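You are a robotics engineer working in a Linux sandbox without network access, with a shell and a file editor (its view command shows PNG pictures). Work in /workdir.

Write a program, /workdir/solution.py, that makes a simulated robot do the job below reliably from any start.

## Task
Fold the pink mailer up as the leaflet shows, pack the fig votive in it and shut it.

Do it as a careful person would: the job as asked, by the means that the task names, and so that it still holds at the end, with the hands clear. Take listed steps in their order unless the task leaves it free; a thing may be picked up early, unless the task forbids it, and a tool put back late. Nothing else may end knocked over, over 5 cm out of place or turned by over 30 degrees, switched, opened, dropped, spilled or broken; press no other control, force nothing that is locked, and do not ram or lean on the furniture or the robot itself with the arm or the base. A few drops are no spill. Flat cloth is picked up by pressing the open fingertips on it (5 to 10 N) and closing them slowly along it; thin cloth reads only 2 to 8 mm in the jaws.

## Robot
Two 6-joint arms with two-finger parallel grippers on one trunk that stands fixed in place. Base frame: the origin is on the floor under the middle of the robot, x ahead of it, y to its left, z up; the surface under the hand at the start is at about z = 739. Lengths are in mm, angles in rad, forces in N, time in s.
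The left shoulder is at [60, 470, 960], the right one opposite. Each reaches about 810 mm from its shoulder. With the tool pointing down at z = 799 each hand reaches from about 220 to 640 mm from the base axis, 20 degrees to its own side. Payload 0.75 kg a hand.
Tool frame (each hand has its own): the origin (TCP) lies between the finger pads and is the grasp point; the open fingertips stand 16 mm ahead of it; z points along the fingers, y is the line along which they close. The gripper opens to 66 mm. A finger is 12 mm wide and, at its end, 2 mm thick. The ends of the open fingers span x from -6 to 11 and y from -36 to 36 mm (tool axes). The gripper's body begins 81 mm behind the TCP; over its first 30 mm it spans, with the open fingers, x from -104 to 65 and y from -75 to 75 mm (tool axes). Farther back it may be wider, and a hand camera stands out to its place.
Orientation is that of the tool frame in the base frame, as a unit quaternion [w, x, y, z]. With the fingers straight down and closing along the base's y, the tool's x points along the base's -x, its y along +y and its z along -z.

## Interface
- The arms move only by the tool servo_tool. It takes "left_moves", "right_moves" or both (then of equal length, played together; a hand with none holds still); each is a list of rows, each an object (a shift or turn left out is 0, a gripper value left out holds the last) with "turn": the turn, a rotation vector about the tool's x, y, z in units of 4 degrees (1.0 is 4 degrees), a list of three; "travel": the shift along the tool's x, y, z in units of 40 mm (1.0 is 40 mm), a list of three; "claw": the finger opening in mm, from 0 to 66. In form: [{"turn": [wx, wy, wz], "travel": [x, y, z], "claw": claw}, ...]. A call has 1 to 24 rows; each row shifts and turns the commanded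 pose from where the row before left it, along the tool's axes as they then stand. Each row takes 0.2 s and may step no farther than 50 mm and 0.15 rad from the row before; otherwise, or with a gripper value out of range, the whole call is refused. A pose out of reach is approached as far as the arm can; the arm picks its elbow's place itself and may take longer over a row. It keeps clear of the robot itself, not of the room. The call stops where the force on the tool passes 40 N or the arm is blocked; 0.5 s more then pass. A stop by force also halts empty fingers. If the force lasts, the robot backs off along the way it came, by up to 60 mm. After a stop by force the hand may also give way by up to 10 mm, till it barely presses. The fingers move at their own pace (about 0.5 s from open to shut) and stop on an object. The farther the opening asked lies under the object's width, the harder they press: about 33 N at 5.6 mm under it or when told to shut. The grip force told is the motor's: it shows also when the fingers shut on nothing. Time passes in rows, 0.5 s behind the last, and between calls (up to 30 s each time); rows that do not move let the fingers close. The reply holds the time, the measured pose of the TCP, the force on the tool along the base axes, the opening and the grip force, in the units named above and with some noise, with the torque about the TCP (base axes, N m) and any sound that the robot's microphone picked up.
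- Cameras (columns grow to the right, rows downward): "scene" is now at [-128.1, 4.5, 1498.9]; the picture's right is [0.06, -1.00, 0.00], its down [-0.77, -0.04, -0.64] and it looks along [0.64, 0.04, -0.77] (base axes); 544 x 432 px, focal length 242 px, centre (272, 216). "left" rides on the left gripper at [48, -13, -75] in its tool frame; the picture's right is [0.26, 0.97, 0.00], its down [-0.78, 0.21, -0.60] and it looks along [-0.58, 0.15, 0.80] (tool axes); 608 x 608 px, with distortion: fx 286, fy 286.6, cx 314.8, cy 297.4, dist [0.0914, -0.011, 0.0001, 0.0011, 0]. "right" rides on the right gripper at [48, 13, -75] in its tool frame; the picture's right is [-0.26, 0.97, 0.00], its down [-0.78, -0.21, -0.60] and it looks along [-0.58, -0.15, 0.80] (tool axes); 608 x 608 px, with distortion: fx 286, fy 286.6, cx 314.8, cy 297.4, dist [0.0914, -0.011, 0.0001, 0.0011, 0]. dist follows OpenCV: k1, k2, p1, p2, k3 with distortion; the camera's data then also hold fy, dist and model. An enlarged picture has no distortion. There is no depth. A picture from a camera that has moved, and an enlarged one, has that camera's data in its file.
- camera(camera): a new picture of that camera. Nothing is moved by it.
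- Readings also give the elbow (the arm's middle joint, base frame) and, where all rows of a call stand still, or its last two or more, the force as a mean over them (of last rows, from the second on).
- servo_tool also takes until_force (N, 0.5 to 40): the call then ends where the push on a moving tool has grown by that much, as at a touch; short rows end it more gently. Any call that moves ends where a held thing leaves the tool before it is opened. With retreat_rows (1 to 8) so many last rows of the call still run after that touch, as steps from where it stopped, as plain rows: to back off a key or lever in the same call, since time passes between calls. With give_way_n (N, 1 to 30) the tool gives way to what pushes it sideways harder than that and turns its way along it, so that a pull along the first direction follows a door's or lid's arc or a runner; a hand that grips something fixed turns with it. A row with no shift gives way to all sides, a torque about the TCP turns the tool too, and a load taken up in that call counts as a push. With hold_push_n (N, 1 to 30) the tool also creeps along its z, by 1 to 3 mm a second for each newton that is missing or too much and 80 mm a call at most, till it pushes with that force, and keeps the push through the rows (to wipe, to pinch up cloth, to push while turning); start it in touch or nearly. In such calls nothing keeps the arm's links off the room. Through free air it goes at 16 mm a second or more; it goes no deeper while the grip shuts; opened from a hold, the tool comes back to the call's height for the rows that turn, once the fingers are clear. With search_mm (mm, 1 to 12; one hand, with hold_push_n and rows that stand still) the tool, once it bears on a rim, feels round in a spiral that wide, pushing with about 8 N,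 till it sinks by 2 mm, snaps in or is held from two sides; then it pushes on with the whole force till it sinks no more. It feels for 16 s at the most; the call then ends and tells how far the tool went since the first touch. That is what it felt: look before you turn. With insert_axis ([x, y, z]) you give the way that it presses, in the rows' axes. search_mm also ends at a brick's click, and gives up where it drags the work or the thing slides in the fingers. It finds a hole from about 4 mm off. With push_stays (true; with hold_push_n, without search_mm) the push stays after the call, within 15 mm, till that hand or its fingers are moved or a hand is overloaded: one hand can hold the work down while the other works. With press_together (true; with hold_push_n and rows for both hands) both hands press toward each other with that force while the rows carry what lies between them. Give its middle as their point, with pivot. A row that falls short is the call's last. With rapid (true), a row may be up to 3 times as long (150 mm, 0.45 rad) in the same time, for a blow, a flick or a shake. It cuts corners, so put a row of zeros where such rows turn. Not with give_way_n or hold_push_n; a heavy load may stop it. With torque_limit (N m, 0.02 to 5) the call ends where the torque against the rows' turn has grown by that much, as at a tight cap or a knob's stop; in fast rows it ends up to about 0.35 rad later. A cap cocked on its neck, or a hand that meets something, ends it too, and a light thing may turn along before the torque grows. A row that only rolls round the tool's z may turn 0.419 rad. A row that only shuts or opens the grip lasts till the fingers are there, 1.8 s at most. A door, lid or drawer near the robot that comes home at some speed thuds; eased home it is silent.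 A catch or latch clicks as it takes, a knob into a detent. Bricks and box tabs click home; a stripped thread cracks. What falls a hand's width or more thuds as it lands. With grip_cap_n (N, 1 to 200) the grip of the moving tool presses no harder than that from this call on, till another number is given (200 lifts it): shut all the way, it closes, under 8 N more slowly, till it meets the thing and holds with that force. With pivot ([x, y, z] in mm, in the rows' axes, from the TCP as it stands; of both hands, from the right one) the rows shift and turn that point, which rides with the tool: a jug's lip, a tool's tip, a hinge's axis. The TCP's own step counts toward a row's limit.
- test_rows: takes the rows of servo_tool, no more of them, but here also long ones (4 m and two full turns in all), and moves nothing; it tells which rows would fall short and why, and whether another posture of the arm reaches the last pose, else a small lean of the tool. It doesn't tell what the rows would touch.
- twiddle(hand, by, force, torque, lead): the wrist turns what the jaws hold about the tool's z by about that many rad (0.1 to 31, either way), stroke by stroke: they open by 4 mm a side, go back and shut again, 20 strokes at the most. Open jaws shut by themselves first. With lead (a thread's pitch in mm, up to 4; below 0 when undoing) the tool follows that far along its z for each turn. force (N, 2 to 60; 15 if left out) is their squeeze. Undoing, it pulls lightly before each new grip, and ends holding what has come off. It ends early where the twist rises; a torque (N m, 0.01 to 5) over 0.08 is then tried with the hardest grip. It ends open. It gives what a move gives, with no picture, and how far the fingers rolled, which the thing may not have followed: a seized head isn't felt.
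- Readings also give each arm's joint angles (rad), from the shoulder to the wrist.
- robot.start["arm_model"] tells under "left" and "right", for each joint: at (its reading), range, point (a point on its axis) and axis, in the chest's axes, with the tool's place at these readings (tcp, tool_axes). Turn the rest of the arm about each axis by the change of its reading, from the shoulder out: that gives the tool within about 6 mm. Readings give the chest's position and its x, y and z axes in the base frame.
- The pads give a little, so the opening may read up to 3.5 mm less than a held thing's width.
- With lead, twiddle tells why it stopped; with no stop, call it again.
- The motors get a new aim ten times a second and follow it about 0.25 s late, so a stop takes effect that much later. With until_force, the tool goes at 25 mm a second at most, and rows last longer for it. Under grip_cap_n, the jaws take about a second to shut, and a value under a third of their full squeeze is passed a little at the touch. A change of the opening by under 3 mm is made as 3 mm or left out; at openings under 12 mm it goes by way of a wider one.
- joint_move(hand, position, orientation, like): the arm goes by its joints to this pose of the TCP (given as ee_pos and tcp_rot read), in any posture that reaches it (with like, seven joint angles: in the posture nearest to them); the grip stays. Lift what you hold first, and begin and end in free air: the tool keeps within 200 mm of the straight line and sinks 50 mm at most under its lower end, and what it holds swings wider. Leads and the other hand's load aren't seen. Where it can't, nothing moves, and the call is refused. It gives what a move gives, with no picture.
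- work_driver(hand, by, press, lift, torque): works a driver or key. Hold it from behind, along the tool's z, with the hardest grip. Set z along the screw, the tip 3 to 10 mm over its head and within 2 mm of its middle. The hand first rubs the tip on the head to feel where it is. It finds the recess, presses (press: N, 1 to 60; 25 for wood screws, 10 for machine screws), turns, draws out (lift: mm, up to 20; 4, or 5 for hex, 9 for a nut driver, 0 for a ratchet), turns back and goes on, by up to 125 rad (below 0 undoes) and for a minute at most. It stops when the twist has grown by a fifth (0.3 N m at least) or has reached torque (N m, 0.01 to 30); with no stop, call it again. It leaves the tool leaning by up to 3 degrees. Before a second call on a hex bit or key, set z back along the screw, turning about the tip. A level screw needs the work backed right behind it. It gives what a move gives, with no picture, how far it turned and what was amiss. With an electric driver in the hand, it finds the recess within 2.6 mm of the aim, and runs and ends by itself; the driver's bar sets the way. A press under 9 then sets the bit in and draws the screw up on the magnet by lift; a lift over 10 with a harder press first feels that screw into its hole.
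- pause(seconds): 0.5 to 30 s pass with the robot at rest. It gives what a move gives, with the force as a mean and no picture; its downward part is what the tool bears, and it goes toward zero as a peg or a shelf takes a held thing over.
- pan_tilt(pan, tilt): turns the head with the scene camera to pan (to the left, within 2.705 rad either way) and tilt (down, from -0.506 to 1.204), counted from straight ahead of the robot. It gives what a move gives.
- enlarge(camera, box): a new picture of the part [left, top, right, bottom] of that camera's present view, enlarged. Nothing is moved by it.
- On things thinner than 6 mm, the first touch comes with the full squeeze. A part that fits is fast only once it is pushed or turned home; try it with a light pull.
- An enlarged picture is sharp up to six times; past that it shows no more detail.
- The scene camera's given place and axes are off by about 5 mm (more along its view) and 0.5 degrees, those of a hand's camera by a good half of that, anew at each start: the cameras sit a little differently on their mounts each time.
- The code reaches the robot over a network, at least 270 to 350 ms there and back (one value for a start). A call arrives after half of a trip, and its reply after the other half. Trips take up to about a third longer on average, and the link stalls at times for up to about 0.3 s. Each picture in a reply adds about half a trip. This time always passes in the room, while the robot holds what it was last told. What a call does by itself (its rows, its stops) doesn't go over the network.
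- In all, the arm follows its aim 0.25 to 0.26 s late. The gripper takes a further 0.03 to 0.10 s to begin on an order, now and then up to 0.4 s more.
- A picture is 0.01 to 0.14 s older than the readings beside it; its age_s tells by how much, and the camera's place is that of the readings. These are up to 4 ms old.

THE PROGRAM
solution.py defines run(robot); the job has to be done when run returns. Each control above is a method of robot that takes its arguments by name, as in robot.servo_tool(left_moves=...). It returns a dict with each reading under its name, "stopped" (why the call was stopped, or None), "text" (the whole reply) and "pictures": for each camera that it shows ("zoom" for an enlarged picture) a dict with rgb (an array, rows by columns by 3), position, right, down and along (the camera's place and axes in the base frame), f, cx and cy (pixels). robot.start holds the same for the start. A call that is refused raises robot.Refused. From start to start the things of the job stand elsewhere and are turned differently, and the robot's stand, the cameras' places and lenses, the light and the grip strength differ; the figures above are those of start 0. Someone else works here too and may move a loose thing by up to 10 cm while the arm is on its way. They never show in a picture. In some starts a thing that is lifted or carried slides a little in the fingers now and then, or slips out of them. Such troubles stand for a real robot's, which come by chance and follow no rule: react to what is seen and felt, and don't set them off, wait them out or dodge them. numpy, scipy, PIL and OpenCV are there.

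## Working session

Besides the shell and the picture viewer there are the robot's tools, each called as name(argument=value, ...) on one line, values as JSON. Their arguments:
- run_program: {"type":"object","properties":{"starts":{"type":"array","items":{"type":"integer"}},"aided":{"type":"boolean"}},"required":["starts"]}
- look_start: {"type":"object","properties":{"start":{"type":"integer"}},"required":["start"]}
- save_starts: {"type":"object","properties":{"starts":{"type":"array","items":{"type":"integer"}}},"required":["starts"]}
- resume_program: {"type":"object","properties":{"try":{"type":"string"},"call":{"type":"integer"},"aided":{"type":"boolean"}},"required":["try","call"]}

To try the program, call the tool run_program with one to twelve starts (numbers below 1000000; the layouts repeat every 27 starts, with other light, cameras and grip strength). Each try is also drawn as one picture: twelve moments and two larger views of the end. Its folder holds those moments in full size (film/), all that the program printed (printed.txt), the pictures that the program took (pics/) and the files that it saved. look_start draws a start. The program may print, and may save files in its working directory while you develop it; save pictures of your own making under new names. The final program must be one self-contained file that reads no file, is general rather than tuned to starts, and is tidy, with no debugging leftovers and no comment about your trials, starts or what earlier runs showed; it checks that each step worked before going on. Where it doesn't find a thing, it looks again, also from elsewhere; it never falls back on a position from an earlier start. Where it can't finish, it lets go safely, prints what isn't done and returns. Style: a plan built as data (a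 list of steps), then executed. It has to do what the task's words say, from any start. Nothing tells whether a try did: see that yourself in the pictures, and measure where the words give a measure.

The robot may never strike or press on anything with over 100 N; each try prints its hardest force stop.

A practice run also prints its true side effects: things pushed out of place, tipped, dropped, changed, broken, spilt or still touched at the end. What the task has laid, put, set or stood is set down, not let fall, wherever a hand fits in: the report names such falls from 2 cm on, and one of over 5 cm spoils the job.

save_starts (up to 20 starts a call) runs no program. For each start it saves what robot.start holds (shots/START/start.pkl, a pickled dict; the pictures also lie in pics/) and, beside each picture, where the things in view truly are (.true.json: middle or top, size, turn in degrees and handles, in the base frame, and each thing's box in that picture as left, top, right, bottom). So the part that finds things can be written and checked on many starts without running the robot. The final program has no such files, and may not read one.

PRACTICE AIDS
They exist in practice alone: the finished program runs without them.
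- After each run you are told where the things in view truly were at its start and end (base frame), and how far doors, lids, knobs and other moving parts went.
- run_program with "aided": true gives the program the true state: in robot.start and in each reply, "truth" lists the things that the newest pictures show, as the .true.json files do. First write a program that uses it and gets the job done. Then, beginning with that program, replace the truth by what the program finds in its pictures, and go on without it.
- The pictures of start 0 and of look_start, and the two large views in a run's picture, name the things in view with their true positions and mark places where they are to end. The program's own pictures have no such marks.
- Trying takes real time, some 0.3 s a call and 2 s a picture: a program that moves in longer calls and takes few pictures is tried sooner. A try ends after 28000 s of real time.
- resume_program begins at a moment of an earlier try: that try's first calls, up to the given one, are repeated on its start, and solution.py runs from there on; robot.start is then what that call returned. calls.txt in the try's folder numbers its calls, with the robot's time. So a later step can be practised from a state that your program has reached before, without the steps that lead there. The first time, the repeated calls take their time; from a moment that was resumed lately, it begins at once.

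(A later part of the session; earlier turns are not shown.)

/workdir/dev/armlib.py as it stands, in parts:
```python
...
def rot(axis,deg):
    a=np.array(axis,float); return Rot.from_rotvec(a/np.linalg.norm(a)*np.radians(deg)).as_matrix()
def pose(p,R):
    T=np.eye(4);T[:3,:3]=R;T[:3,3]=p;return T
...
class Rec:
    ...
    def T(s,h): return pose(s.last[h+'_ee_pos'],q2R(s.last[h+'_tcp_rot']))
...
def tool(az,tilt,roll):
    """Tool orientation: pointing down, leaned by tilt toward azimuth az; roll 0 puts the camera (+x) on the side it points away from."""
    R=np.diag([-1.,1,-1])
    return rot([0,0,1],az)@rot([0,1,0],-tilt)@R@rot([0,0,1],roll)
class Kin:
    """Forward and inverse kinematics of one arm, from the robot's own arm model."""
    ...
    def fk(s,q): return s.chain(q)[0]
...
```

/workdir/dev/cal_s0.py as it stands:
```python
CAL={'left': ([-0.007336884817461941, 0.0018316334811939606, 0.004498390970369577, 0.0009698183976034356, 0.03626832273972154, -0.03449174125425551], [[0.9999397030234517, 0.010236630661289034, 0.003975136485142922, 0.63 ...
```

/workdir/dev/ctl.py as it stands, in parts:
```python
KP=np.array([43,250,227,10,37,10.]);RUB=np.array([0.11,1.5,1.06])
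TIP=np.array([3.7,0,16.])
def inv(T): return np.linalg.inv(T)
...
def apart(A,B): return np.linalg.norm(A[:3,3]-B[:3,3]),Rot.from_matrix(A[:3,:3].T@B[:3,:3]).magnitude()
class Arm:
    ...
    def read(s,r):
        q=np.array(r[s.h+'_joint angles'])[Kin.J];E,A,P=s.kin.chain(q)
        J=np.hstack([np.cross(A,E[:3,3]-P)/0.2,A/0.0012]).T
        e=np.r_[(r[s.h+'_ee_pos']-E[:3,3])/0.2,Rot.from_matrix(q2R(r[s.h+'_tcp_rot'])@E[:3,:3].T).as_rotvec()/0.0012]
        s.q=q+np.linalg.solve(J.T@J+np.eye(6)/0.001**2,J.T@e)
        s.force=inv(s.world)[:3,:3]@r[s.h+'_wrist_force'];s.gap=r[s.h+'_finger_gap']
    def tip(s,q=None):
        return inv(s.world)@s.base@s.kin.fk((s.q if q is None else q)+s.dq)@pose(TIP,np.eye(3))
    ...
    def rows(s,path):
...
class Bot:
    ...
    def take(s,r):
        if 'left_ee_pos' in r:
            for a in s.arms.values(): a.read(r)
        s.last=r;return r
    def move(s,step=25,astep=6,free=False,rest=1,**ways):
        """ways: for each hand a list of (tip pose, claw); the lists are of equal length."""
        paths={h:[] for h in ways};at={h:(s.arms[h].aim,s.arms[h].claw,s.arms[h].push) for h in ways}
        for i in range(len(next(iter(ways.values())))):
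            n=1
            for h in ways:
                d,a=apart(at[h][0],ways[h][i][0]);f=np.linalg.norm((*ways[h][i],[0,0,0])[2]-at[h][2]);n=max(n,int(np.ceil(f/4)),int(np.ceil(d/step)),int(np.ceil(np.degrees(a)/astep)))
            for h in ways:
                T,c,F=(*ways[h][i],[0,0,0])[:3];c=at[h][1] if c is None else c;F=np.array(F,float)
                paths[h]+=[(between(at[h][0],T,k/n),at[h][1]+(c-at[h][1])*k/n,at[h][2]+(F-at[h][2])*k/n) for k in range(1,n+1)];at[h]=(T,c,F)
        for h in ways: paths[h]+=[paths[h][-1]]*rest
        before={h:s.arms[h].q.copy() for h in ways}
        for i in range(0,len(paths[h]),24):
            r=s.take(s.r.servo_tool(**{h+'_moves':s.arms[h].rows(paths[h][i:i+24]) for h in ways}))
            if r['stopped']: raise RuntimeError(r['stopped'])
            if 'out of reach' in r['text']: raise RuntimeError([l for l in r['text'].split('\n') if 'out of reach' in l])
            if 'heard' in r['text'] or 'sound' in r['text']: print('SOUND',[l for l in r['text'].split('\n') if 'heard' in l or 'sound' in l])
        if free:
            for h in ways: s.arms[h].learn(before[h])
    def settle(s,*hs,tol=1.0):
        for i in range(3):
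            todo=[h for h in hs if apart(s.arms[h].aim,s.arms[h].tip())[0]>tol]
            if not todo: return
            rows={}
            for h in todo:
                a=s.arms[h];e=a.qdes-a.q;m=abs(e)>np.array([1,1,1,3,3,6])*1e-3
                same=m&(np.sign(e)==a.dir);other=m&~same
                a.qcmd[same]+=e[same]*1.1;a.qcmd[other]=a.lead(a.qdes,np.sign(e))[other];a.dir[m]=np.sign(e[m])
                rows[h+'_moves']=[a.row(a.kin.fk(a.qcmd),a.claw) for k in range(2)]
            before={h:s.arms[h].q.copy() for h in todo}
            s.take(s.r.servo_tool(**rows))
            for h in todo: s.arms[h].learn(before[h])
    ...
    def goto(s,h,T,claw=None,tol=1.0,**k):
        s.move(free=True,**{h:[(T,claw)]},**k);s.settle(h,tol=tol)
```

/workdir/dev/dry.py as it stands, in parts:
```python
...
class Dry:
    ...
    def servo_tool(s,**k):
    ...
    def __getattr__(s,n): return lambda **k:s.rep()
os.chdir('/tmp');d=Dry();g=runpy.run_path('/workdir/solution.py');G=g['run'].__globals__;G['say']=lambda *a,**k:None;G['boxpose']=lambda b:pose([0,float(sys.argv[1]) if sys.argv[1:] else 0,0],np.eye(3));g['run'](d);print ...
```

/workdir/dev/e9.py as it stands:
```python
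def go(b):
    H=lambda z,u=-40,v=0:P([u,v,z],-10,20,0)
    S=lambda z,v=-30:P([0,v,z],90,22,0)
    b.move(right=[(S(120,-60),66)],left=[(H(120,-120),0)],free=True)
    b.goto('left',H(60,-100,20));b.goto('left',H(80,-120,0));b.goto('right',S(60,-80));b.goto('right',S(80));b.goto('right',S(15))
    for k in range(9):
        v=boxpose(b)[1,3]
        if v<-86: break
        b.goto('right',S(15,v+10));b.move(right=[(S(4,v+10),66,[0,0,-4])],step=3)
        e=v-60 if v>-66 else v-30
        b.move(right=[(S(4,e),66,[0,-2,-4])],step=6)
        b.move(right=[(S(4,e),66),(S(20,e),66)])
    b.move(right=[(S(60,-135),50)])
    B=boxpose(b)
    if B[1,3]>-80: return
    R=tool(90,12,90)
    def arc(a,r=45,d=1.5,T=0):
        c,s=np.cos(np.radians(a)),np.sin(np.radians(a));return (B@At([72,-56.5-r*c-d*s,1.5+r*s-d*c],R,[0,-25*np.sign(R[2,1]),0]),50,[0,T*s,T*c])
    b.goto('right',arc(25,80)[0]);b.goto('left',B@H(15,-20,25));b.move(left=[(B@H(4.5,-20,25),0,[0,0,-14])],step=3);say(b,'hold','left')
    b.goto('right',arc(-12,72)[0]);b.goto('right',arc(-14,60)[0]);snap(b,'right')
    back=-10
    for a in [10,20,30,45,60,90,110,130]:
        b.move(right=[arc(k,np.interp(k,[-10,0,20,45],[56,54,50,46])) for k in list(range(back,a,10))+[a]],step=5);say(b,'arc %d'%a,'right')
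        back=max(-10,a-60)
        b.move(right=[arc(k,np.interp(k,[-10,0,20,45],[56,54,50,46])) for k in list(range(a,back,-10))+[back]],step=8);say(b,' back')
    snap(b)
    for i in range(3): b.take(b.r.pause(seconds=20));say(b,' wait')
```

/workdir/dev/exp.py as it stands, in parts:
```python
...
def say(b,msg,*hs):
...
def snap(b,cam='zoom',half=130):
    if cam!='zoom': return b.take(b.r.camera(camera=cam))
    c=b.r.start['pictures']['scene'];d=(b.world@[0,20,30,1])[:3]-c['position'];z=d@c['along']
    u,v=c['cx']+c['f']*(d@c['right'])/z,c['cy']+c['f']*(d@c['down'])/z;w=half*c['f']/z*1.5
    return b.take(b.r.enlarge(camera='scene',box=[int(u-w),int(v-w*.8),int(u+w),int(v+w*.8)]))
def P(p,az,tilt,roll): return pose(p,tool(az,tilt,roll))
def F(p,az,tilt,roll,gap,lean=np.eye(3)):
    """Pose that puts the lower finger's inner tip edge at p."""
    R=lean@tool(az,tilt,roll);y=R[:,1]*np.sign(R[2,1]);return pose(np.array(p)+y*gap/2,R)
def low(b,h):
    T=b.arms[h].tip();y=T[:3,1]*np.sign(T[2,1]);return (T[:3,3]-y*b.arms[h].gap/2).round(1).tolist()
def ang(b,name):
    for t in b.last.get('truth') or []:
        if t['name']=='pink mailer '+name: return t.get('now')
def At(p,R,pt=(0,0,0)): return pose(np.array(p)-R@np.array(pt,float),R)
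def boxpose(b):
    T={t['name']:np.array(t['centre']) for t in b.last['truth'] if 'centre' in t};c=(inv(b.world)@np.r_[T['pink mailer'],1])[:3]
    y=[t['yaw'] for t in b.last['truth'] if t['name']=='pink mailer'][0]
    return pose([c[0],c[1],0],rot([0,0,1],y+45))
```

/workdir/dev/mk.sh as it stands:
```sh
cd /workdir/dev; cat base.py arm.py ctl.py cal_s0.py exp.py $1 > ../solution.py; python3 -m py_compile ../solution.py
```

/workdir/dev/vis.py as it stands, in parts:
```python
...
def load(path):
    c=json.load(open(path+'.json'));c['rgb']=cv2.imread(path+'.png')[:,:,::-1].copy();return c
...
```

run_program(starts=[0], aided=true)

```text
start 0: the program ran to its end; ended at 218 s after 83 calls; force stops 3, the hardest at 56 N; side effects: none; picture: runs/024_start0/film.png
truly, at the start (base frame, mm): pink mailer middle [392.0, 53.0, 742.0], turned -45.0 degrees; fig votive middle [608.0, -151.0, 768.0], turned 139.0 degrees; pink mailer inside top [395.0, 56.0, 744.0], turned -45.0 degrees; pink mailer left back ear middle [375.0, 191.0, 743.0], turned to -0.0 degrees (shut 90.0, open 0.0); pink mailer left lid wing middle [444.0, 244.0, 743.0], turned to 0.0 degrees (shut 90.0, open 0.0); pink mailer left outer wall middle [309.0, 137.0, 742.0], turned to -0.0 degrees (shut 90.0, open 0.0); pink mailer left wall top middle [286.0, 160.0, 742.0], turned to -0.0 degrees (shut 90.0, open 0.0); pink mailer back wall middle [453.0, 114.0, 743.0], turned to 0.2 degrees (shut 90.0, open 0.0); pink mailer left inner wall middle [263.0, 183.0, 742.0], turned to -0.0 degrees (shut 90.0, open 0.0); grey silicone mat middle [482.0, 125.0, 741.0], turned -135.0 degrees; pink mailer lid middle [513.0, 174.0, 743.0], turned to 0.1 degrees (shut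 90.0, open 0.0); pink mailer right front ear middle [410.0, -84.0, 742.0], turned to 0.0 degrees (shut 90.0, open 0.0); pink mailer front wall middle [332.0, -7.0, 742.0], turned to 0.0 degrees (shut 90.0, open 0.0); pink mailer left front ear middle [255.0, 71.0, 742.0], turned to 0.0 degrees (shut 90.0, open 0.0); pink mailer tuck flap middle [570.0, 231.0, 744.0], turned to -0.0 degrees (shut 90.0, open 0.0); pink mailer right outer wall middle [476.0, -30.0, 742.0], turned to -0.0 degrees (shut 90.0, open 0.0)
truly, at the end (base frame, mm): pink mailer middle [327.0, -9.0, 742.0], turned -47.0 degrees; fig votive middle [608.0, -151.0, 768.0], turned 139.0 degrees; pink mailer inside top [330.0, -6.0, 744.0], turned -47.0 degrees; pink mailer back wall middle [390.0, 50.0, 742.0], turned to 0.0 degrees (shut 90.0, open 0.0); pink mailer left outer wall middle [246.0, 76.0, 742.0], turned to 0.0 degrees (shut 90.0, open 0.0); pink mailer left back ear middle [313.0, 129.0, 742.0], turned to 0.0 degrees (shut 90.0, open 0.0); pink mailer front wall middle [265.0, -68.0, 741.0], turned to -1.3 degrees (shut 90.0, open 0.0); pink mailer left wall top middle [223.0, 100.0, 742.0], turned to -0.0 degrees (shut 90.0, open 0.0); pink mailer left front ear middle [190.0, 12.0, 742.0], turned to 0.2 degrees (shut 90.0, open 0.0); pink mailer lid middle [451.0, 108.0, 743.0], turned to 0.5 degrees (shut 90.0, open 0.0); pink mailer right outer wall middle [408.0, -95.0, 742.0], turned to 0.6 degrees (shut 90.0, open 0.0); pink mailer right back ear middle [464.0, -31.0, 742.0], turned to 0.1 degrees (shut 90.0, open 0.0); pink mailer left inner wall middle [201.0, 124.0, 742.0], turned to -0.0 degrees (shut 90.0, open 0.0); pink mailer left lid wing middle [384.0, 180.0,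 743.0], turned to 0.0 degrees (shut 90.0, open 0.0); pink mailer right front ear middle [341.0, -147.0, 742.0], turned to 1.3 degrees (shut 90.0, open 0.0); grey silicone mat middle [482.0, 125.0, 741.0], turned -135.0 degrees
truly, parts that move: pink mailer left back ear turns from 90 (shut) to 0 (open) degrees: -0 at the start, -0 to -0 on the way, 0 at the end; pink mailer left lid wing turns from 90 (shut) to 0 (open) degrees: 0 at the start, 0 to 0 on the way, 0 at the end; pink mailer left outer wall turns from 90 (shut) to 0 (open) degrees: -0 at the start, -0 to 0.1 on the way, 0 at the end; pink mailer left wall top turns from 90 (shut) to 0 (open) degrees: -0 at the start, -0 to -0 on the way, -0 at the end; pink mailer back wall turns from 90 (shut) to 0 (open) degrees: 0.2 at the start, 0 to 1.7 on the way, 0 at the end; pink mailer left inner wall turns from 90 (shut) to 0 (open) degrees: -0 at the start, -0 to -0 on the way, -0 at the end; pink mailer lid turns from 90 (shut) to 0 (open) degrees: 0.1 at the start, 0 to 0.6 on the way, 0.5 at the end; pink mailer right front ear turns from 90 (shut) to 0 (open) degrees: 0 at the start, 0 to 2.3 on the way, 1.3 at the end
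hold box [-1, -91, 1] -2/0 | l [-26.5, -63.0, 4.8] e[-5.9, 1.8, 0.3] F[-3, 0, 23]
arc 10 box [-2, -90, 1] -2/0 f=-1 Rfe=1 | r [67.0, -142.9, 119.7] e[-0.7, 33.6, 105.4] F[0, 0, -1]
 back box [-2, -90, 1] -2/0 Rfe=1 f=-1 
arc 20 box [-2, -90, 1] -2/0 f=-1 Rfe=1 | r [67.6, -140.7, 127.7] e[-0.2, 31.9, 105.3] F[0, -1, -3]
 back box [-2, -90, 1] -2/0 Rfe=1 f=-1 
arc 30 box [-2, -90, 1] -2/0 f=-1 Rfe=1 | r [67.1, -136.7, 135.5] e[-0.9, 31.0, 105.9] F[0, 1, -1]
 back box [-2, -90, 1] -2/0 Rfe=1 f=-1 
arc 45 box [-2, -90, 1] -2/0 f=-1 Rfe=1 | r [67.8, -128.6, 147.7] e[-0.5, 30.0, 109.6] F[0, -1, -2]
 back box [-2, -90, 1] -2/0 Rfe=1 f=-1 
arc 60 box [-2, -90, 1] -2/0 f=-1 Rfe=1 | r [70.4, -122.4, 149.6] e[1.8, 26.9, 103.8] F[1, -2, -5]
 back box [-2, -90, 1] -2/0 f=-1 Rfe=1 
arc 90 box [-2, -90, 1] -2/0 f=-1 Rfe=1 | r [71.5, -101.5, 159.2] e[2.1, 25.1, 106.5] F[1, -2, -4]
 back box [-2, -90, 1] -2/0 f=-1 Rfe=1 
arc 110 box [-2, -90, 1] -2/0 f=-1 Rfe=1 | r [71.8, -85.3, 161.0] e[1.8, 25.5, 110.5] F[0, -2, -4]
 back box [-2, -90, 1] -2/0 f=-1 Rfe=1 
arc 130 box [-2, -90, 1] -2/0 f=-1 Rfe=1 | r [72.6, -70.6, 154.7] e[2.2, 26.1, 111.8] F[1, -2, -5]
 back box [-2, -90, 1] -2/0 f=-1 Rfe=1 
 wait box [-2, -90, 1] -2/0 f=-1 Rfe=1 
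 wait box [-2, -90, 1] -2/0 f=-1 Rfe=1 
 wait box [-2, -90, 1] -2/0 f=-1 Rfe=1
```

```bash
cd /workdir/dev; python3 - <<'E'
import pickle,numpy as np
from armlib import *
exec(open('cal_s0.py').read())
L=pickle.load(open('../runs/024_start0/log.pkl','rb'));K=Kin(L[0][2],'right');W=pose([392,53,741],rot([0,0,1],-45))
for i,(n,k,r) in enumerate(L):
    if 48<i<62 and 'right_moves' in k:
        q=np.array(r['right_joint angles'])[Kin.J];T=np.linalg.inv(W)@np.array(CAL['right'][1])@K.fk(q+CAL['right'][0])
        print(i,[(T@[3.7,s*r['right_finger_gap']/2,16,1])[:3].round().tolist() for s in(1,-1)],r['right_wrist_force'],(r['stopped'] or '')[:70])
E
```

```text
49 [[69.0, -175.0, 41.0], [67.0, -224.0, 31.0]] [-4.5, -6.5, 1.7] 
55 [[67.0, -170.0, 5.0], [66.0, -217.0, -6.0]] [-15.3, -19.9, 28.5] 
56 [[68.0, -170.0, 4.0], [66.0, -218.0, -6.0]] [-4.4, -6.2, 10.4] stopped in row 2 (right hand): the force on the tool passed its limit 
57 [[68.0, -169.0, 5.0], [66.0, -216.0, -6.0]] [-6.8, -9.4, 18.0] 
58 [[67.0, -168.0, 4.0], [65.0, -215.0, -6.0]] [-13.1, -18.5, 32.8] 
59 [[70.0, -157.0, 21.0], [68.0, -206.0, 9.0]] [-1.7, -1.7, -4.5] 
60 [[69.0, -152.0, 17.0], [67.0, -201.0, 5.0]] [-9.4, -15.5, 20.4] 
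61 [[68.0, -153.0, 16.0], [67.0, -202.0, 4.0]] [-3.2, -3.0, 9.5] stopped in row 2 (right hand): the force on the tool passed its limit 
```

```bash
cd /workdir/dev; python3 - <<'E'
s=open('ctl.py').read()
i=s.index("            r=s.take(s.r.servo_tool(**{h+'_moves':s.arms[h].rows");j=s.index("        if free:")
s=s[:i]+"            s.send({h+'_moves':s.arms[h].rows(paths[h][i:i+24]) for h in ways})\n"+s[j:]
s=s.replace("    def move(s,step","""    def send(s,rows,**k):
        r=s.take(s.r.servo_tool(**rows,**k))
        if r['stopped']: raise RuntimeError(r['stopped'])
        if 'out of reach' in r['text']: raise RuntimeError([l for l in r['text'].split('\\n') if 'out of reach' in l])
        for l in r['text'].split('\\n'):
            if 'heard' in l or 'sound' in l or 'click' in l: print('SOUND',l)
    def move(s,step""")
s=s.replace("s.take(s.r.servo_tool(**rows))","s.send(rows)")
s=s.replace("todo=[h for h in hs if apart(s.arms[h].aim,s.arms[h].tip())[0]>tol]","todo=[h for h in hs if tol<apart(s.arms[h].aim,s.arms[h].tip())[0]<12 and np.linalg.norm(s.arms[h].force)<14]")
open('ctl.py','w').write(s)
s=open('e9.py').read()
s=s.replace("tool(90,12,90)","tool(90,19,90)").replace("-25*np.sign(R[2,1]),0]),50,","-33*np.sign(R[2,1]),0]),66,").replace("(S(60,-135),50)","(S(60,-135),66)")
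s=s.replace("b.goto('right',arc(-12,72)[0]);b.goto('right',arc(-14,60)[0])","b.goto('right',arc(5,68)[0]);b.goto('right',arc(-8,66)[0],tol=2.5);b.move(right=[arc(-9,56)],step=3)")
s=s.replace("back=-10","back=-8").replace("max(-10,a-60)","max(-8,a-60)").replace("arc(25,80)","arc(25,70)")
open('e9.py','w').write(s)
E
sh mk.sh e9.py;python3 dry.py -91 | uniq | tail -5
```

```text
dry ok 43 calls 60 s
```

run_program(starts=[0], aided=true)

```text
start 0: the program ran to its end; ended at 207 s after 75 calls; force stops 0; side effects: vt mailer is still touched; picture: runs/025_start0/film.png
truly, at the start (base frame, mm): pink mailer middle [392.0, 53.0, 742.0], turned -45.0 degrees; fig votive middle [608.0, -151.0, 768.0], turned 139.0 degrees; pink mailer inside top [395.0, 56.0, 744.0], turned -45.0 degrees; pink mailer left back ear middle [375.0, 191.0, 743.0], turned to -0.0 degrees (shut 90.0, open 0.0); pink mailer left lid wing middle [444.0, 244.0, 743.0], turned to 0.0 degrees (shut 90.0, open 0.0); pink mailer left outer wall middle [309.0, 137.0, 742.0], turned to -0.0 degrees (shut 90.0, open 0.0); pink mailer left wall top middle [286.0, 160.0, 742.0], turned to -0.0 degrees (shut 90.0, open 0.0); pink mailer back wall middle [453.0, 114.0, 743.0], turned to 0.2 degrees (shut 90.0, open 0.0); pink mailer left inner wall middle [263.0, 183.0, 742.0], turned to -0.0 degrees (shut 90.0, open 0.0); grey silicone mat middle [482.0, 125.0, 741.0], turned -135.0 degrees; pink mailer lid middle [513.0, 174.0, 743.0], turned to 0.1 degrees (shut 90.0, open 0.0); pink mailer right front ear middle [410.0, -84.0, 742.0], turned to 0.0 degrees (shut 90.0, open 0.0); pink mailer front wall middle [332.0, -7.0, 742.0], turned to 0.0 degrees (shut 90.0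, open 0.0); pink mailer left front ear middle [255.0, 71.0, 742.0], turned to 0.0 degrees (shut 90.0, open 0.0); pink mailer tuck flap middle [570.0, 231.0, 744.0], turned to -0.0 degrees (shut 90.0, open 0.0); pink mailer right outer wall middle [476.0, -30.0, 742.0], turned to -0.0 degrees (shut 90.0, open 0.0)
truly, at the end (base frame, mm): pink mailer middle [331.0, -9.0, 742.0], turned -41.0 degrees; fig votive middle [607.0, -151.0, 768.0], turned 139.0 degrees; pink mailer inside top [334.0, -6.0, 744.0], turned -41.0 degrees; pink mailer back wall middle [388.0, 56.0, 742.0], turned to 0.0 degrees (shut 90.0, open 0.0); pink mailer right front ear middle [359.0, -144.0, 748.0], turned to 0.0 degrees (shut 90.0, open 0.0); pink mailer left outer wall middle [242.0, 68.0, 742.0], turned to 0.0 degrees (shut 90.0, open 0.0); pink mailer front wall middle [276.0, -73.0, 748.0], turned to 12.1 degrees (shut 90.0, open 0.0); pink mailer left back ear middle [303.0, 127.0, 742.0], turned to 0.1 degrees (shut 90.0, open 0.0); pink mailer right outer wall middle [421.0, -86.0, 742.0], turned to 0.2 degrees (shut 90.0, open 0.0); pink mailer right wall top middle [445.0, -108.0, 742.0], turned to -0.0 degrees (shut 90.0, open 0.0); pink mailer left wall top middle [217.0, 90.0, 742.0], turned to -0.0 degrees (shut 90.0, open 0.0); pink mailer left front ear middle [193.0, -1.0, 748.0], turned to 0.0 degrees (shut 90.0, open 0.0); pink mailer lid middle [443.0, 120.0, 743.0], turned to 0.5 degrees (shut 90.0, open 0.0); pink mailer right back ear middle [470.0, -17.0, 742.0], turned to 0.0 degrees (shut 90.0, open 0.0); pink mailer right inner wall middle [470.0, -129.0, 742.0], turned to -0.0 degrees (shut 90.0, open 0.0); pink mailer left inner wall middle [193.0, 111.0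, 742.0], turned to -0.0 degrees (shut 90.0, open 0.0)
truly, parts that move: pink mailer left back ear turns from 90 (shut) to 0 (open) degrees: -0 at the start, -0 to 0.1 on the way, 0.1 at the end; pink mailer left lid wing turns from 90 (shut) to 0 (open) degrees: 0 at the start, 0 to 0 on the way, 0 at the end; pink mailer left outer wall turns from 90 (shut) to 0 (open) degrees: -0 at the start, -0 to 0.1 on the way, 0 at the end; pink mailer left wall top turns from 90 (shut) to 0 (open) degrees: -0 at the start, -0 to -0 on the way, -0 at the end; pink mailer back wall turns from 90 (shut) to 0 (open) degrees: 0.2 at the start, 0 to 0.5 on the way, 0 at the end; pink mailer left inner wall turns from 90 (shut) to 0 (open) degrees: -0 at the start, -0 to -0 on the way, -0 at the end; pink mailer lid turns from 90 (shut) to 0 (open) degrees: 0.1 at the start, 0 to 0.5 on the way, 0.5 at the end; pink mailer right front ear turns from 90 (shut) to 0 (open) degrees: 0 at the start, 0 to 0 on the way, 0 at the end
hold box [-2, -94, 1] -1/0 | l [-26.9, -67.4, 5.1] e[-5.2, 1.3, 0.6] F[2, -2, 15]
arc 10 box [-2, -94, 1] -1/0 f=12 | r [68.5, -174.1, 16.8] e[-0.0, -2.0, -3.0] F[1, 0, -7]
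 back box [-2, -94, 1] -1/0 f=1 
arc 20 box [-2, -94, 1] -1/0 f=14 | r [67.8, -174.0, 22.2] e[-0.8, -5.9, -5.7] F[0, -5, -7]
 back box [-2, -94, 1] 0/0 
arc 30 box [-1, -93, 1] 0/0 f=19 | r [68.8, -171.0, 27.3] e[0.2, -7.7, -7.8] F[1, -6, -6]
 back box [-1, -93, 1] 1/0 f=6 
arc 45 box [0, -91, 1] 2/0 f=26 | r [69.8, -164.3, 33.9] e[1.0, -10.1, -9.8] F[2, -9, -4]
 back box [0, -91, 1] 2/0 f=10 
arc 60 box [1, -86, 1] 4/0 f=31 | r [72.3, -156.0, 41.9] e[3.3, -11.1, -9.4] F[5, -18, 0]
 back box [1, -86, 1] 4/0 f=12 
arc 90 box [1, -86, 1] 4/0 f=12 | r [69.6, -122.6, 56.7] e[0.2, -0.5, -1.6] F[0, -2, -5]
 back box [1, -86, 1] 4/0 f=12 
arc 110 box [1, -86, 1] 4/0 f=12 | r [70.2, -106.3, 54.3] e[0.5, -0.1, -1.7] F[1, -3, -4]
 back box [1, -86, 1] 4/0 f=12 
arc 130 box [1, -86, 1] 4/0 f=12 | r [69.0, -93.3, 46.1] e[-0.9, -1.1, -2.4] F[1, -3, -4]
 back box [1, -86, 1] 4/0 f=12 
 wait box [1, -87, 1] 4/0 f=12 
 wait box [1, -87, 1] 4/0 f=12 
 wait box [1, -87, 1] 4/0 f=12
```

```bash
cd /workdir/dev; python3 - <<'E'
s=open('e9.py').read()
i=s.index("    def arc(a,r=45")
s=s[:i]+'''    def tipat(v,z,T=(0,0,0)): return (B@At([66,v,z],R,[0,-33*np.sign(R[2,1]),0]),66,T)
    def arc(a,s=9,out=0):
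        c,n=np.cos(np.radians(a)),np.sin(np.radians(a));d=np.radians(max(24,90-a) if 0 else 24 if a<66 else 90-a)
        return tipat(-56.5-(58+out)*c-1.5*n+s*np.sin(d),1.5+(58+out)*n-1.5*c-s*np.cos(d))
    b.goto('right',arc(30,9,15)[0]);b.goto('left',B@H(15,-5,-5));b.move(left=[(B@H(4.5,-5,-5),0,[0,0,-16])],step=3);say(b,'hold','left')
    b.goto('right',arc(12,9,8)[0]);b.move(right=[arc(0,9,8)],step=3);b.move(right=[arc(0,9,-1)],step=3)
    back=0
    for a in [15,30,45,60,75,90,105,120,135,150]:
        b.move(right=[arc(k,9 if k<66 else 12,-1) for k in list(range(back,a,10))+[a]],step=5);say(b,'arc %d'%a,'right')
        back=max(0,a-55)
        b.move(right=[arc(k,9 if k<66 else 12) for k in list(range(a,back,-10))+[back]],step=8);say(b,' back')
    snap(b)
    b.take(b.r.pause(seconds=30));say(b,' wait')
'''
open('e9.py','w').write(s)
E
sh mk.sh e9.py;python3 dry.py -93 | uniq | tail -5
```

```text
dry ok 44 calls 71 s
```

run_program(starts=[0], aided=true)

```text
start 0: the program ran to its end; ended at 142 s after 67 calls; force stops 1, the hardest at 40 N; side effects: vt mailer is still touched; vt mailer front is still touched; picture: runs/026_start0/film.png
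truly, at the start (base frame, mm): pink mailer middle [392.0, 53.0, 742.0], turned -45.0 degrees; fig votive middle [608.0, -151.0, 768.0], turned 139.0 degrees; pink mailer inside top [395.0, 56.0, 744.0], turned -45.0 degrees; pink mailer left back ear middle [375.0, 191.0, 743.0], turned to -0.0 degrees (shut 90.0, open 0.0); pink mailer left lid wing middle [444.0, 244.0, 743.0], turned to 0.0 degrees (shut 90.0, open 0.0); pink mailer left outer wall middle [309.0, 137.0, 742.0], turned to -0.0 degrees (shut 90.0, open 0.0); pink mailer left wall top middle [286.0, 160.0, 742.0], turned to -0.0 degrees (shut 90.0, open 0.0); pink mailer back wall middle [453.0, 114.0, 743.0], turned to 0.2 degrees (shut 90.0, open 0.0); pink mailer left inner wall middle [263.0, 183.0, 742.0], turned to -0.0 degrees (shut 90.0, open 0.0); grey silicone mat middle [482.0, 125.0, 741.0], turned -135.0 degrees; pink mailer lid middle [513.0, 174.0, 743.0], turned to 0.1 degrees (shut 90.0, open 0.0); pink mailer right front ear middle [410.0, -84.0, 742.0], turned to 0.0 degrees (shut 90.0, open 0.0); pink mailer front wall middle [332.0, -7.0, 742.0], turned to 0.0 degrees (shut 90.0, open 0.0); pink mailer left front ear middle [255.0, 71.0, 742.0], turned to 0.0 degrees (shut 90.0, open 0.0); pink mailer tuck flap middle [570.0, 231.0, 744.0], turned to -0.0 degrees (shut 90.0, open 0.0); pink mailer right outer wall middle [476.0, -30.0, 742.0], turned to -0.0 degrees (shut 90.0, open 0.0)
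truly, at the end (base frame, mm): pink mailer middle [332.0, -8.0, 742.0], turned -42.0 degrees; fig votive middle [608.0, -151.0, 768.0], turned 139.0 degrees; pink mailer inside top [334.0, -5.0, 744.0], turned -42.0 degrees; pink mailer front wall middle [294.0, -49.0, 771.0], turned to 91.6 degrees (shut 90.0, open 0.0); pink mailer right front ear middle [376.0, -123.0, 770.0], turned to 0.0 degrees (shut 90.0, open 0.0); pink mailer right outer wall middle [419.0, -87.0, 742.0], turned to 0.0 degrees (shut 90.0, open 0.0); pink mailer back wall middle [389.0, 56.0, 742.0], turned to 0.0 degrees (shut 90.0, open 0.0); pink mailer right wall top middle [443.0, -109.0, 742.0], turned to -0.0 degrees (shut 90.0, open 0.0); pink mailer left outer wall middle [244.0, 72.0, 742.0], turned to 0.3 degrees (shut 90.0, open 0.0); pink mailer left front ear middle [213.0, 25.0, 770.0], turned to 0.6 degrees (shut 90.0, open 0.0); pink mailer right inner wall middle [467.0, -131.0, 742.0], turned to -0.0 degrees (shut 90.0, open 0.0); pink mailer left back ear middle [307.0, 129.0, 742.0], turned to 0.3 degrees (shut 90.0, open 0.0); pink mailer right back ear middle [470.0, -19.0, 742.0], turned to 0.1 degrees (shut 90.0, open 0.0); pink mailer left wall top middle [220.0, 94.0, 742.0], turned to -0.0 degrees (shut 90.0, open 0.0); pink mailer lid middle [446.0, 119.0, 743.0], turned to 0.5 degrees (shut 90.0, open 0.0); pink mailer left inner wall middle [196.0, 115.0, 743.0], turned to -0.0 degrees (shut 90.0, open 0.0)
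truly, parts that move: pink mailer left back ear turns from 90 (shut) to 0 (open) degrees: -0 at the start, -0 to 0.3 on the way, 0.3 at the end; pink mailer left lid wing turns from 90 (shut) to 0 (open) degrees: 0 at the start, 0 to 0 on the way, 0 at the end; pink mailer left outer wall turns from 90 (shut) to 0 (open) degrees: -0 at the start, -0 to 0.3 on the way, 0.3 at the end; pink mailer left wall top turns from 90 (shut) to 0 (open) degrees: -0 at the start, -0 to -0 on the way, -0 at the end; pink mailer back wall turns from 90 (shut) to 0 (open) degrees: 0.2 at the start, 0 to 0.5 on the way, 0 at the end; pink mailer left inner wall turns from 90 (shut) to 0 (open) degrees: -0 at the start, -0 to -0 on the way, -0 at the end; pink mailer lid turns from 90 (shut) to 0 (open) degrees: 0.1 at the start, 0 to 0.5 on the way, 0.5 at the end; pink mailer right front ear turns from 90 (shut) to 0 (open) degrees: 0 at the start, 0 to 0 on the way, 0 at the end
hold box [-1, -95, 1] -2/0 | l [-10.0, -99.7, 5.2] e[-3.5, -0.2, 0.7] F[8, -3, 15]
arc 15 box [-1, -95, 1] -2/0 f=8 | r [62.3, -176.1, 12.7] e[0.4, -2.0, -4.6] F[1, -2, -6]
 back box [-1, -95, 1] -2/0 
arc 30 box [-1, -95, 1] -2/0 f=20 | r [62.4, -173.4, 24.1] e[0.4, -4.6, -7.1] F[0, -3, -7]
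 back box [-1, -95, 1] -2/0 f=6 
arc 45 box [-1, -95, 1] -2/0 f=33 | r [61.9, -167.3, 35.3] e[-0.4, -7.3, -8.0] F[0, -7, -5]
 back box [-1, -95, 1] -2/0 f=13 Lfe=-2 
arc 60 box [-1, -91, 1] 0/0 f=42 Lfe=-6 | r [67.4, -155.5, 42.5] e[4.6, -7.0, -10.1] F[4, -10, -9]
 back box [-1, -91, 1] 0/0 f=19 
arc 75 box [0, -89, 1] 1/0 f=51 Lfe=-8 | r [70.0, -144.1, 46.1] e[6.8, -8.7, -9.2] F[6, -18, -4]
 back box [0, -89, 1] 1/0 f=24 
arc 90 box [0, -88, 1] 2/0 f=60 Lfe=-12 | r [72.6, -133.3, 47.6] e[9.0, -9.4, -9.6] F[8, -20, -4]
 back box [1, -87, 1] 2/0 f=29 
arc 105 box [0, -86, 1] 3/0 f=72 | r [76.3, -118.9, 48.1] e[12.2, -6.8, -8.0] F[11, -25, 0]
 back box [1, -86, 1] 3/0 f=42 Lfe=7 
arc 120 box [1, -86, 1] 3/0 f=93 | r [80.0, -105.7, 49.1] e[15.6, -4.6, -2.9] F[13, -23, 3]
 back box [1, -86, 1] 3/0 f=52 
ERR stopped in row 13 (right hand): the force on the tool passed its limit at 40 N (the readings are from after the stop) (hand on the other arm); the commanded pose is now the measured one
```

```bash
cd /workdir; ls runs/026_start0/film runs/026_start0/pics; python3 - <<'E'
import cv2,glob,numpy as np
f=sorted(glob.glob('/workdir/runs/026_start0/film/*'))
a=[cv2.resize(cv2.imread(x)[170:310,230:440],None,fx=3.5,fy=3.5,interpolation=cv2.INTER_CUBIC) for x in (f[8],f[11])]
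cv2.imwrite('/workdir/pics/a.png',np.hstack(a))
E
```

```text
runs/026_start0/film:
00_0s.png
01_11s.png
02_25s.png
03_39s.png
04_49s.png
05_61s.png
06_73s.png
07_85s.png
08_98s.png
09_113s.png
10_128s.png
11_142s.png

runs/026_start0/pics:
000_left.json
000_left.png
000_right.json
000_right.png
000_scene.json
000_scene.png
```

View /workdir/pics/a.png

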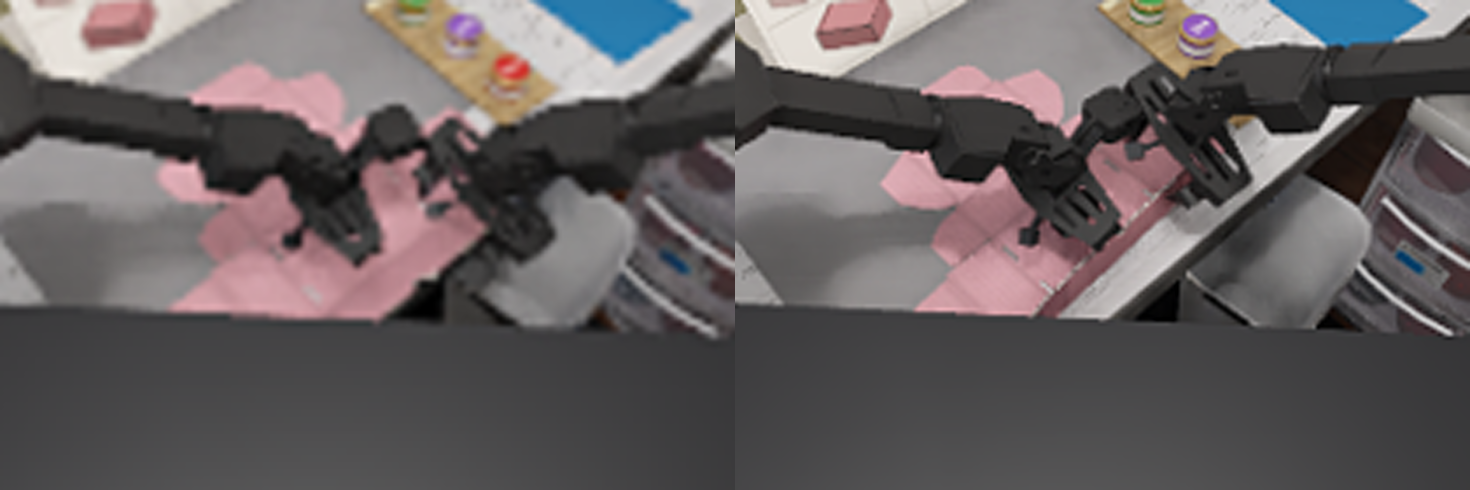

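View /workdir/runs/026_start0/film.png

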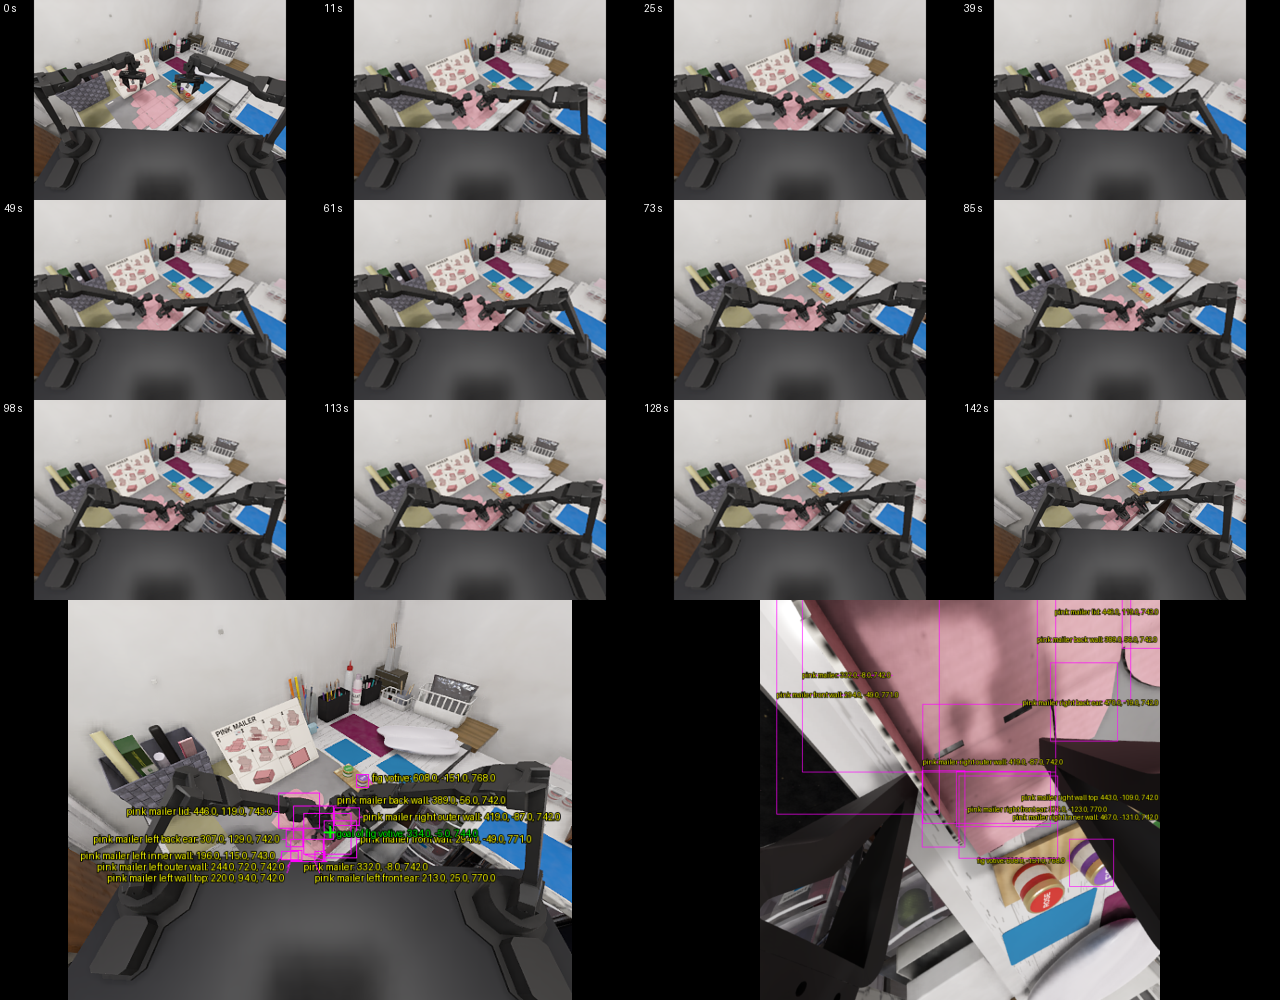

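```bash
cd /workdir/dev; sed -i 's/KP=np.array(\[43,250,227,10,37,10.\])/KP=np.array([43,265,227,78,37,10.4])/' ctl.py; cat > e11.py <<'E'
def go(b):
    g=50;H=lambda z,u,v:P([u,v,z],-5,22,0)
    def tipat(u,v,z,T=(0,0,0)): return (B@F([u,v,z],90,20,90,g),g,T)
    B=np.eye(4)
    b.move(left=[(H(120,-60,40),0)],right=[tipat(0,-140,120)],free=True)
    b.goto('right',tipat(0,-100,40)[0]);b.goto('right',tipat(-10,-130,60)[0]);b.goto('left',H(60,-70,35));b.goto('left',H(80,-20,35));b.goto('left',H(15,-20,35))
    b.move(left=[(H(4.5,-20,35),0,[0,0,-24])],step=3);say(b,'press','left')
    b.goto('right',tipat(-20,-117.5,10)[0]);b.move(right=[tipat(-20,-117.5,1)],step=2)
    b.move(right=[tipat(-20,-110,1.5)],step=1);say(b,'in %s'%low(b,'right'),'right')
    def arc(a,N,T,r=58):
        c,s=np.cos(np.radians(a)),np.sin(np.radians(a));return tipat(-20,-56.5-r*c,2.5+r*s,[0,N*c+T*s,-N*s+T*c])
    b.move(right=[arc(0,10,-3)]);say(b,'load %s'%low(b,'right'),'right')
    for a in [7,14,21,28,35]:
        b.move(right=[arc(a,10,1.5)],step=3);say(b,'arc %d %s'%(a,low(b,'right')),'right')
    b.move(right=[arc(35,0,0,70)],step=3);say(b,'free');B=boxpose(b)
    if (ang(b,'front wall') or 0)<6: return
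    b.move(left=[(H(4.5,-20,35),0),(H(20,-20,35),0)],step=5);b.goto('left',B@H(15,-60,38));b.move(left=[(B@H(4.5,-60,38),0,[0,0,-24])],step=3)
    def arc(a,s=9,out=0):
        c,n=np.cos(np.radians(a)),np.sin(np.radians(a));d=np.radians(25 if a<65 else 90-a)
        return tipat(50,-56.5-(58+out)*c-1.5*n+s*np.sin(d),2.5+(58+out)*n-1.5*c-s*np.cos(d))
    b.goto('right',arc(25,9,10)[0]);b.move(right=[arc(8,6,10),arc(8,5,0)],step=3)
    back=10
    for a,wait in [(45,0),(90,0),(90,30),(110,0),(130,0),(150,0),(170,0),(185,0)]:
        b.move(right=[arc(k,6 if k<66 else 14,-1) for k in list(range(back,a,10))+[a]],step=5);say(b,'arc %d'%a,'right')
        if wait: b.take(b.r.pause(seconds=wait));say(b,' held','right')
        back=int(a*.6-22)
        b.move(right=[arc(k,6 if k<66 else 14) for k in list(range(a,back,-10))+[back]],step=8);say(b,' back')
    snap(b)
    b.take(b.r.pause(seconds=30));say(b,' wait')
E
sed -i "s/G\['say'\]=lambda \*a,\*\*k:None;/G['say']=lambda *a,**k:None;G['ang']=lambda *a:50;/" dry.py; sh mk.sh e11.py;python3 dry.py | uniq | tail -5
```

```text
dry ok 51 calls 79 s
```

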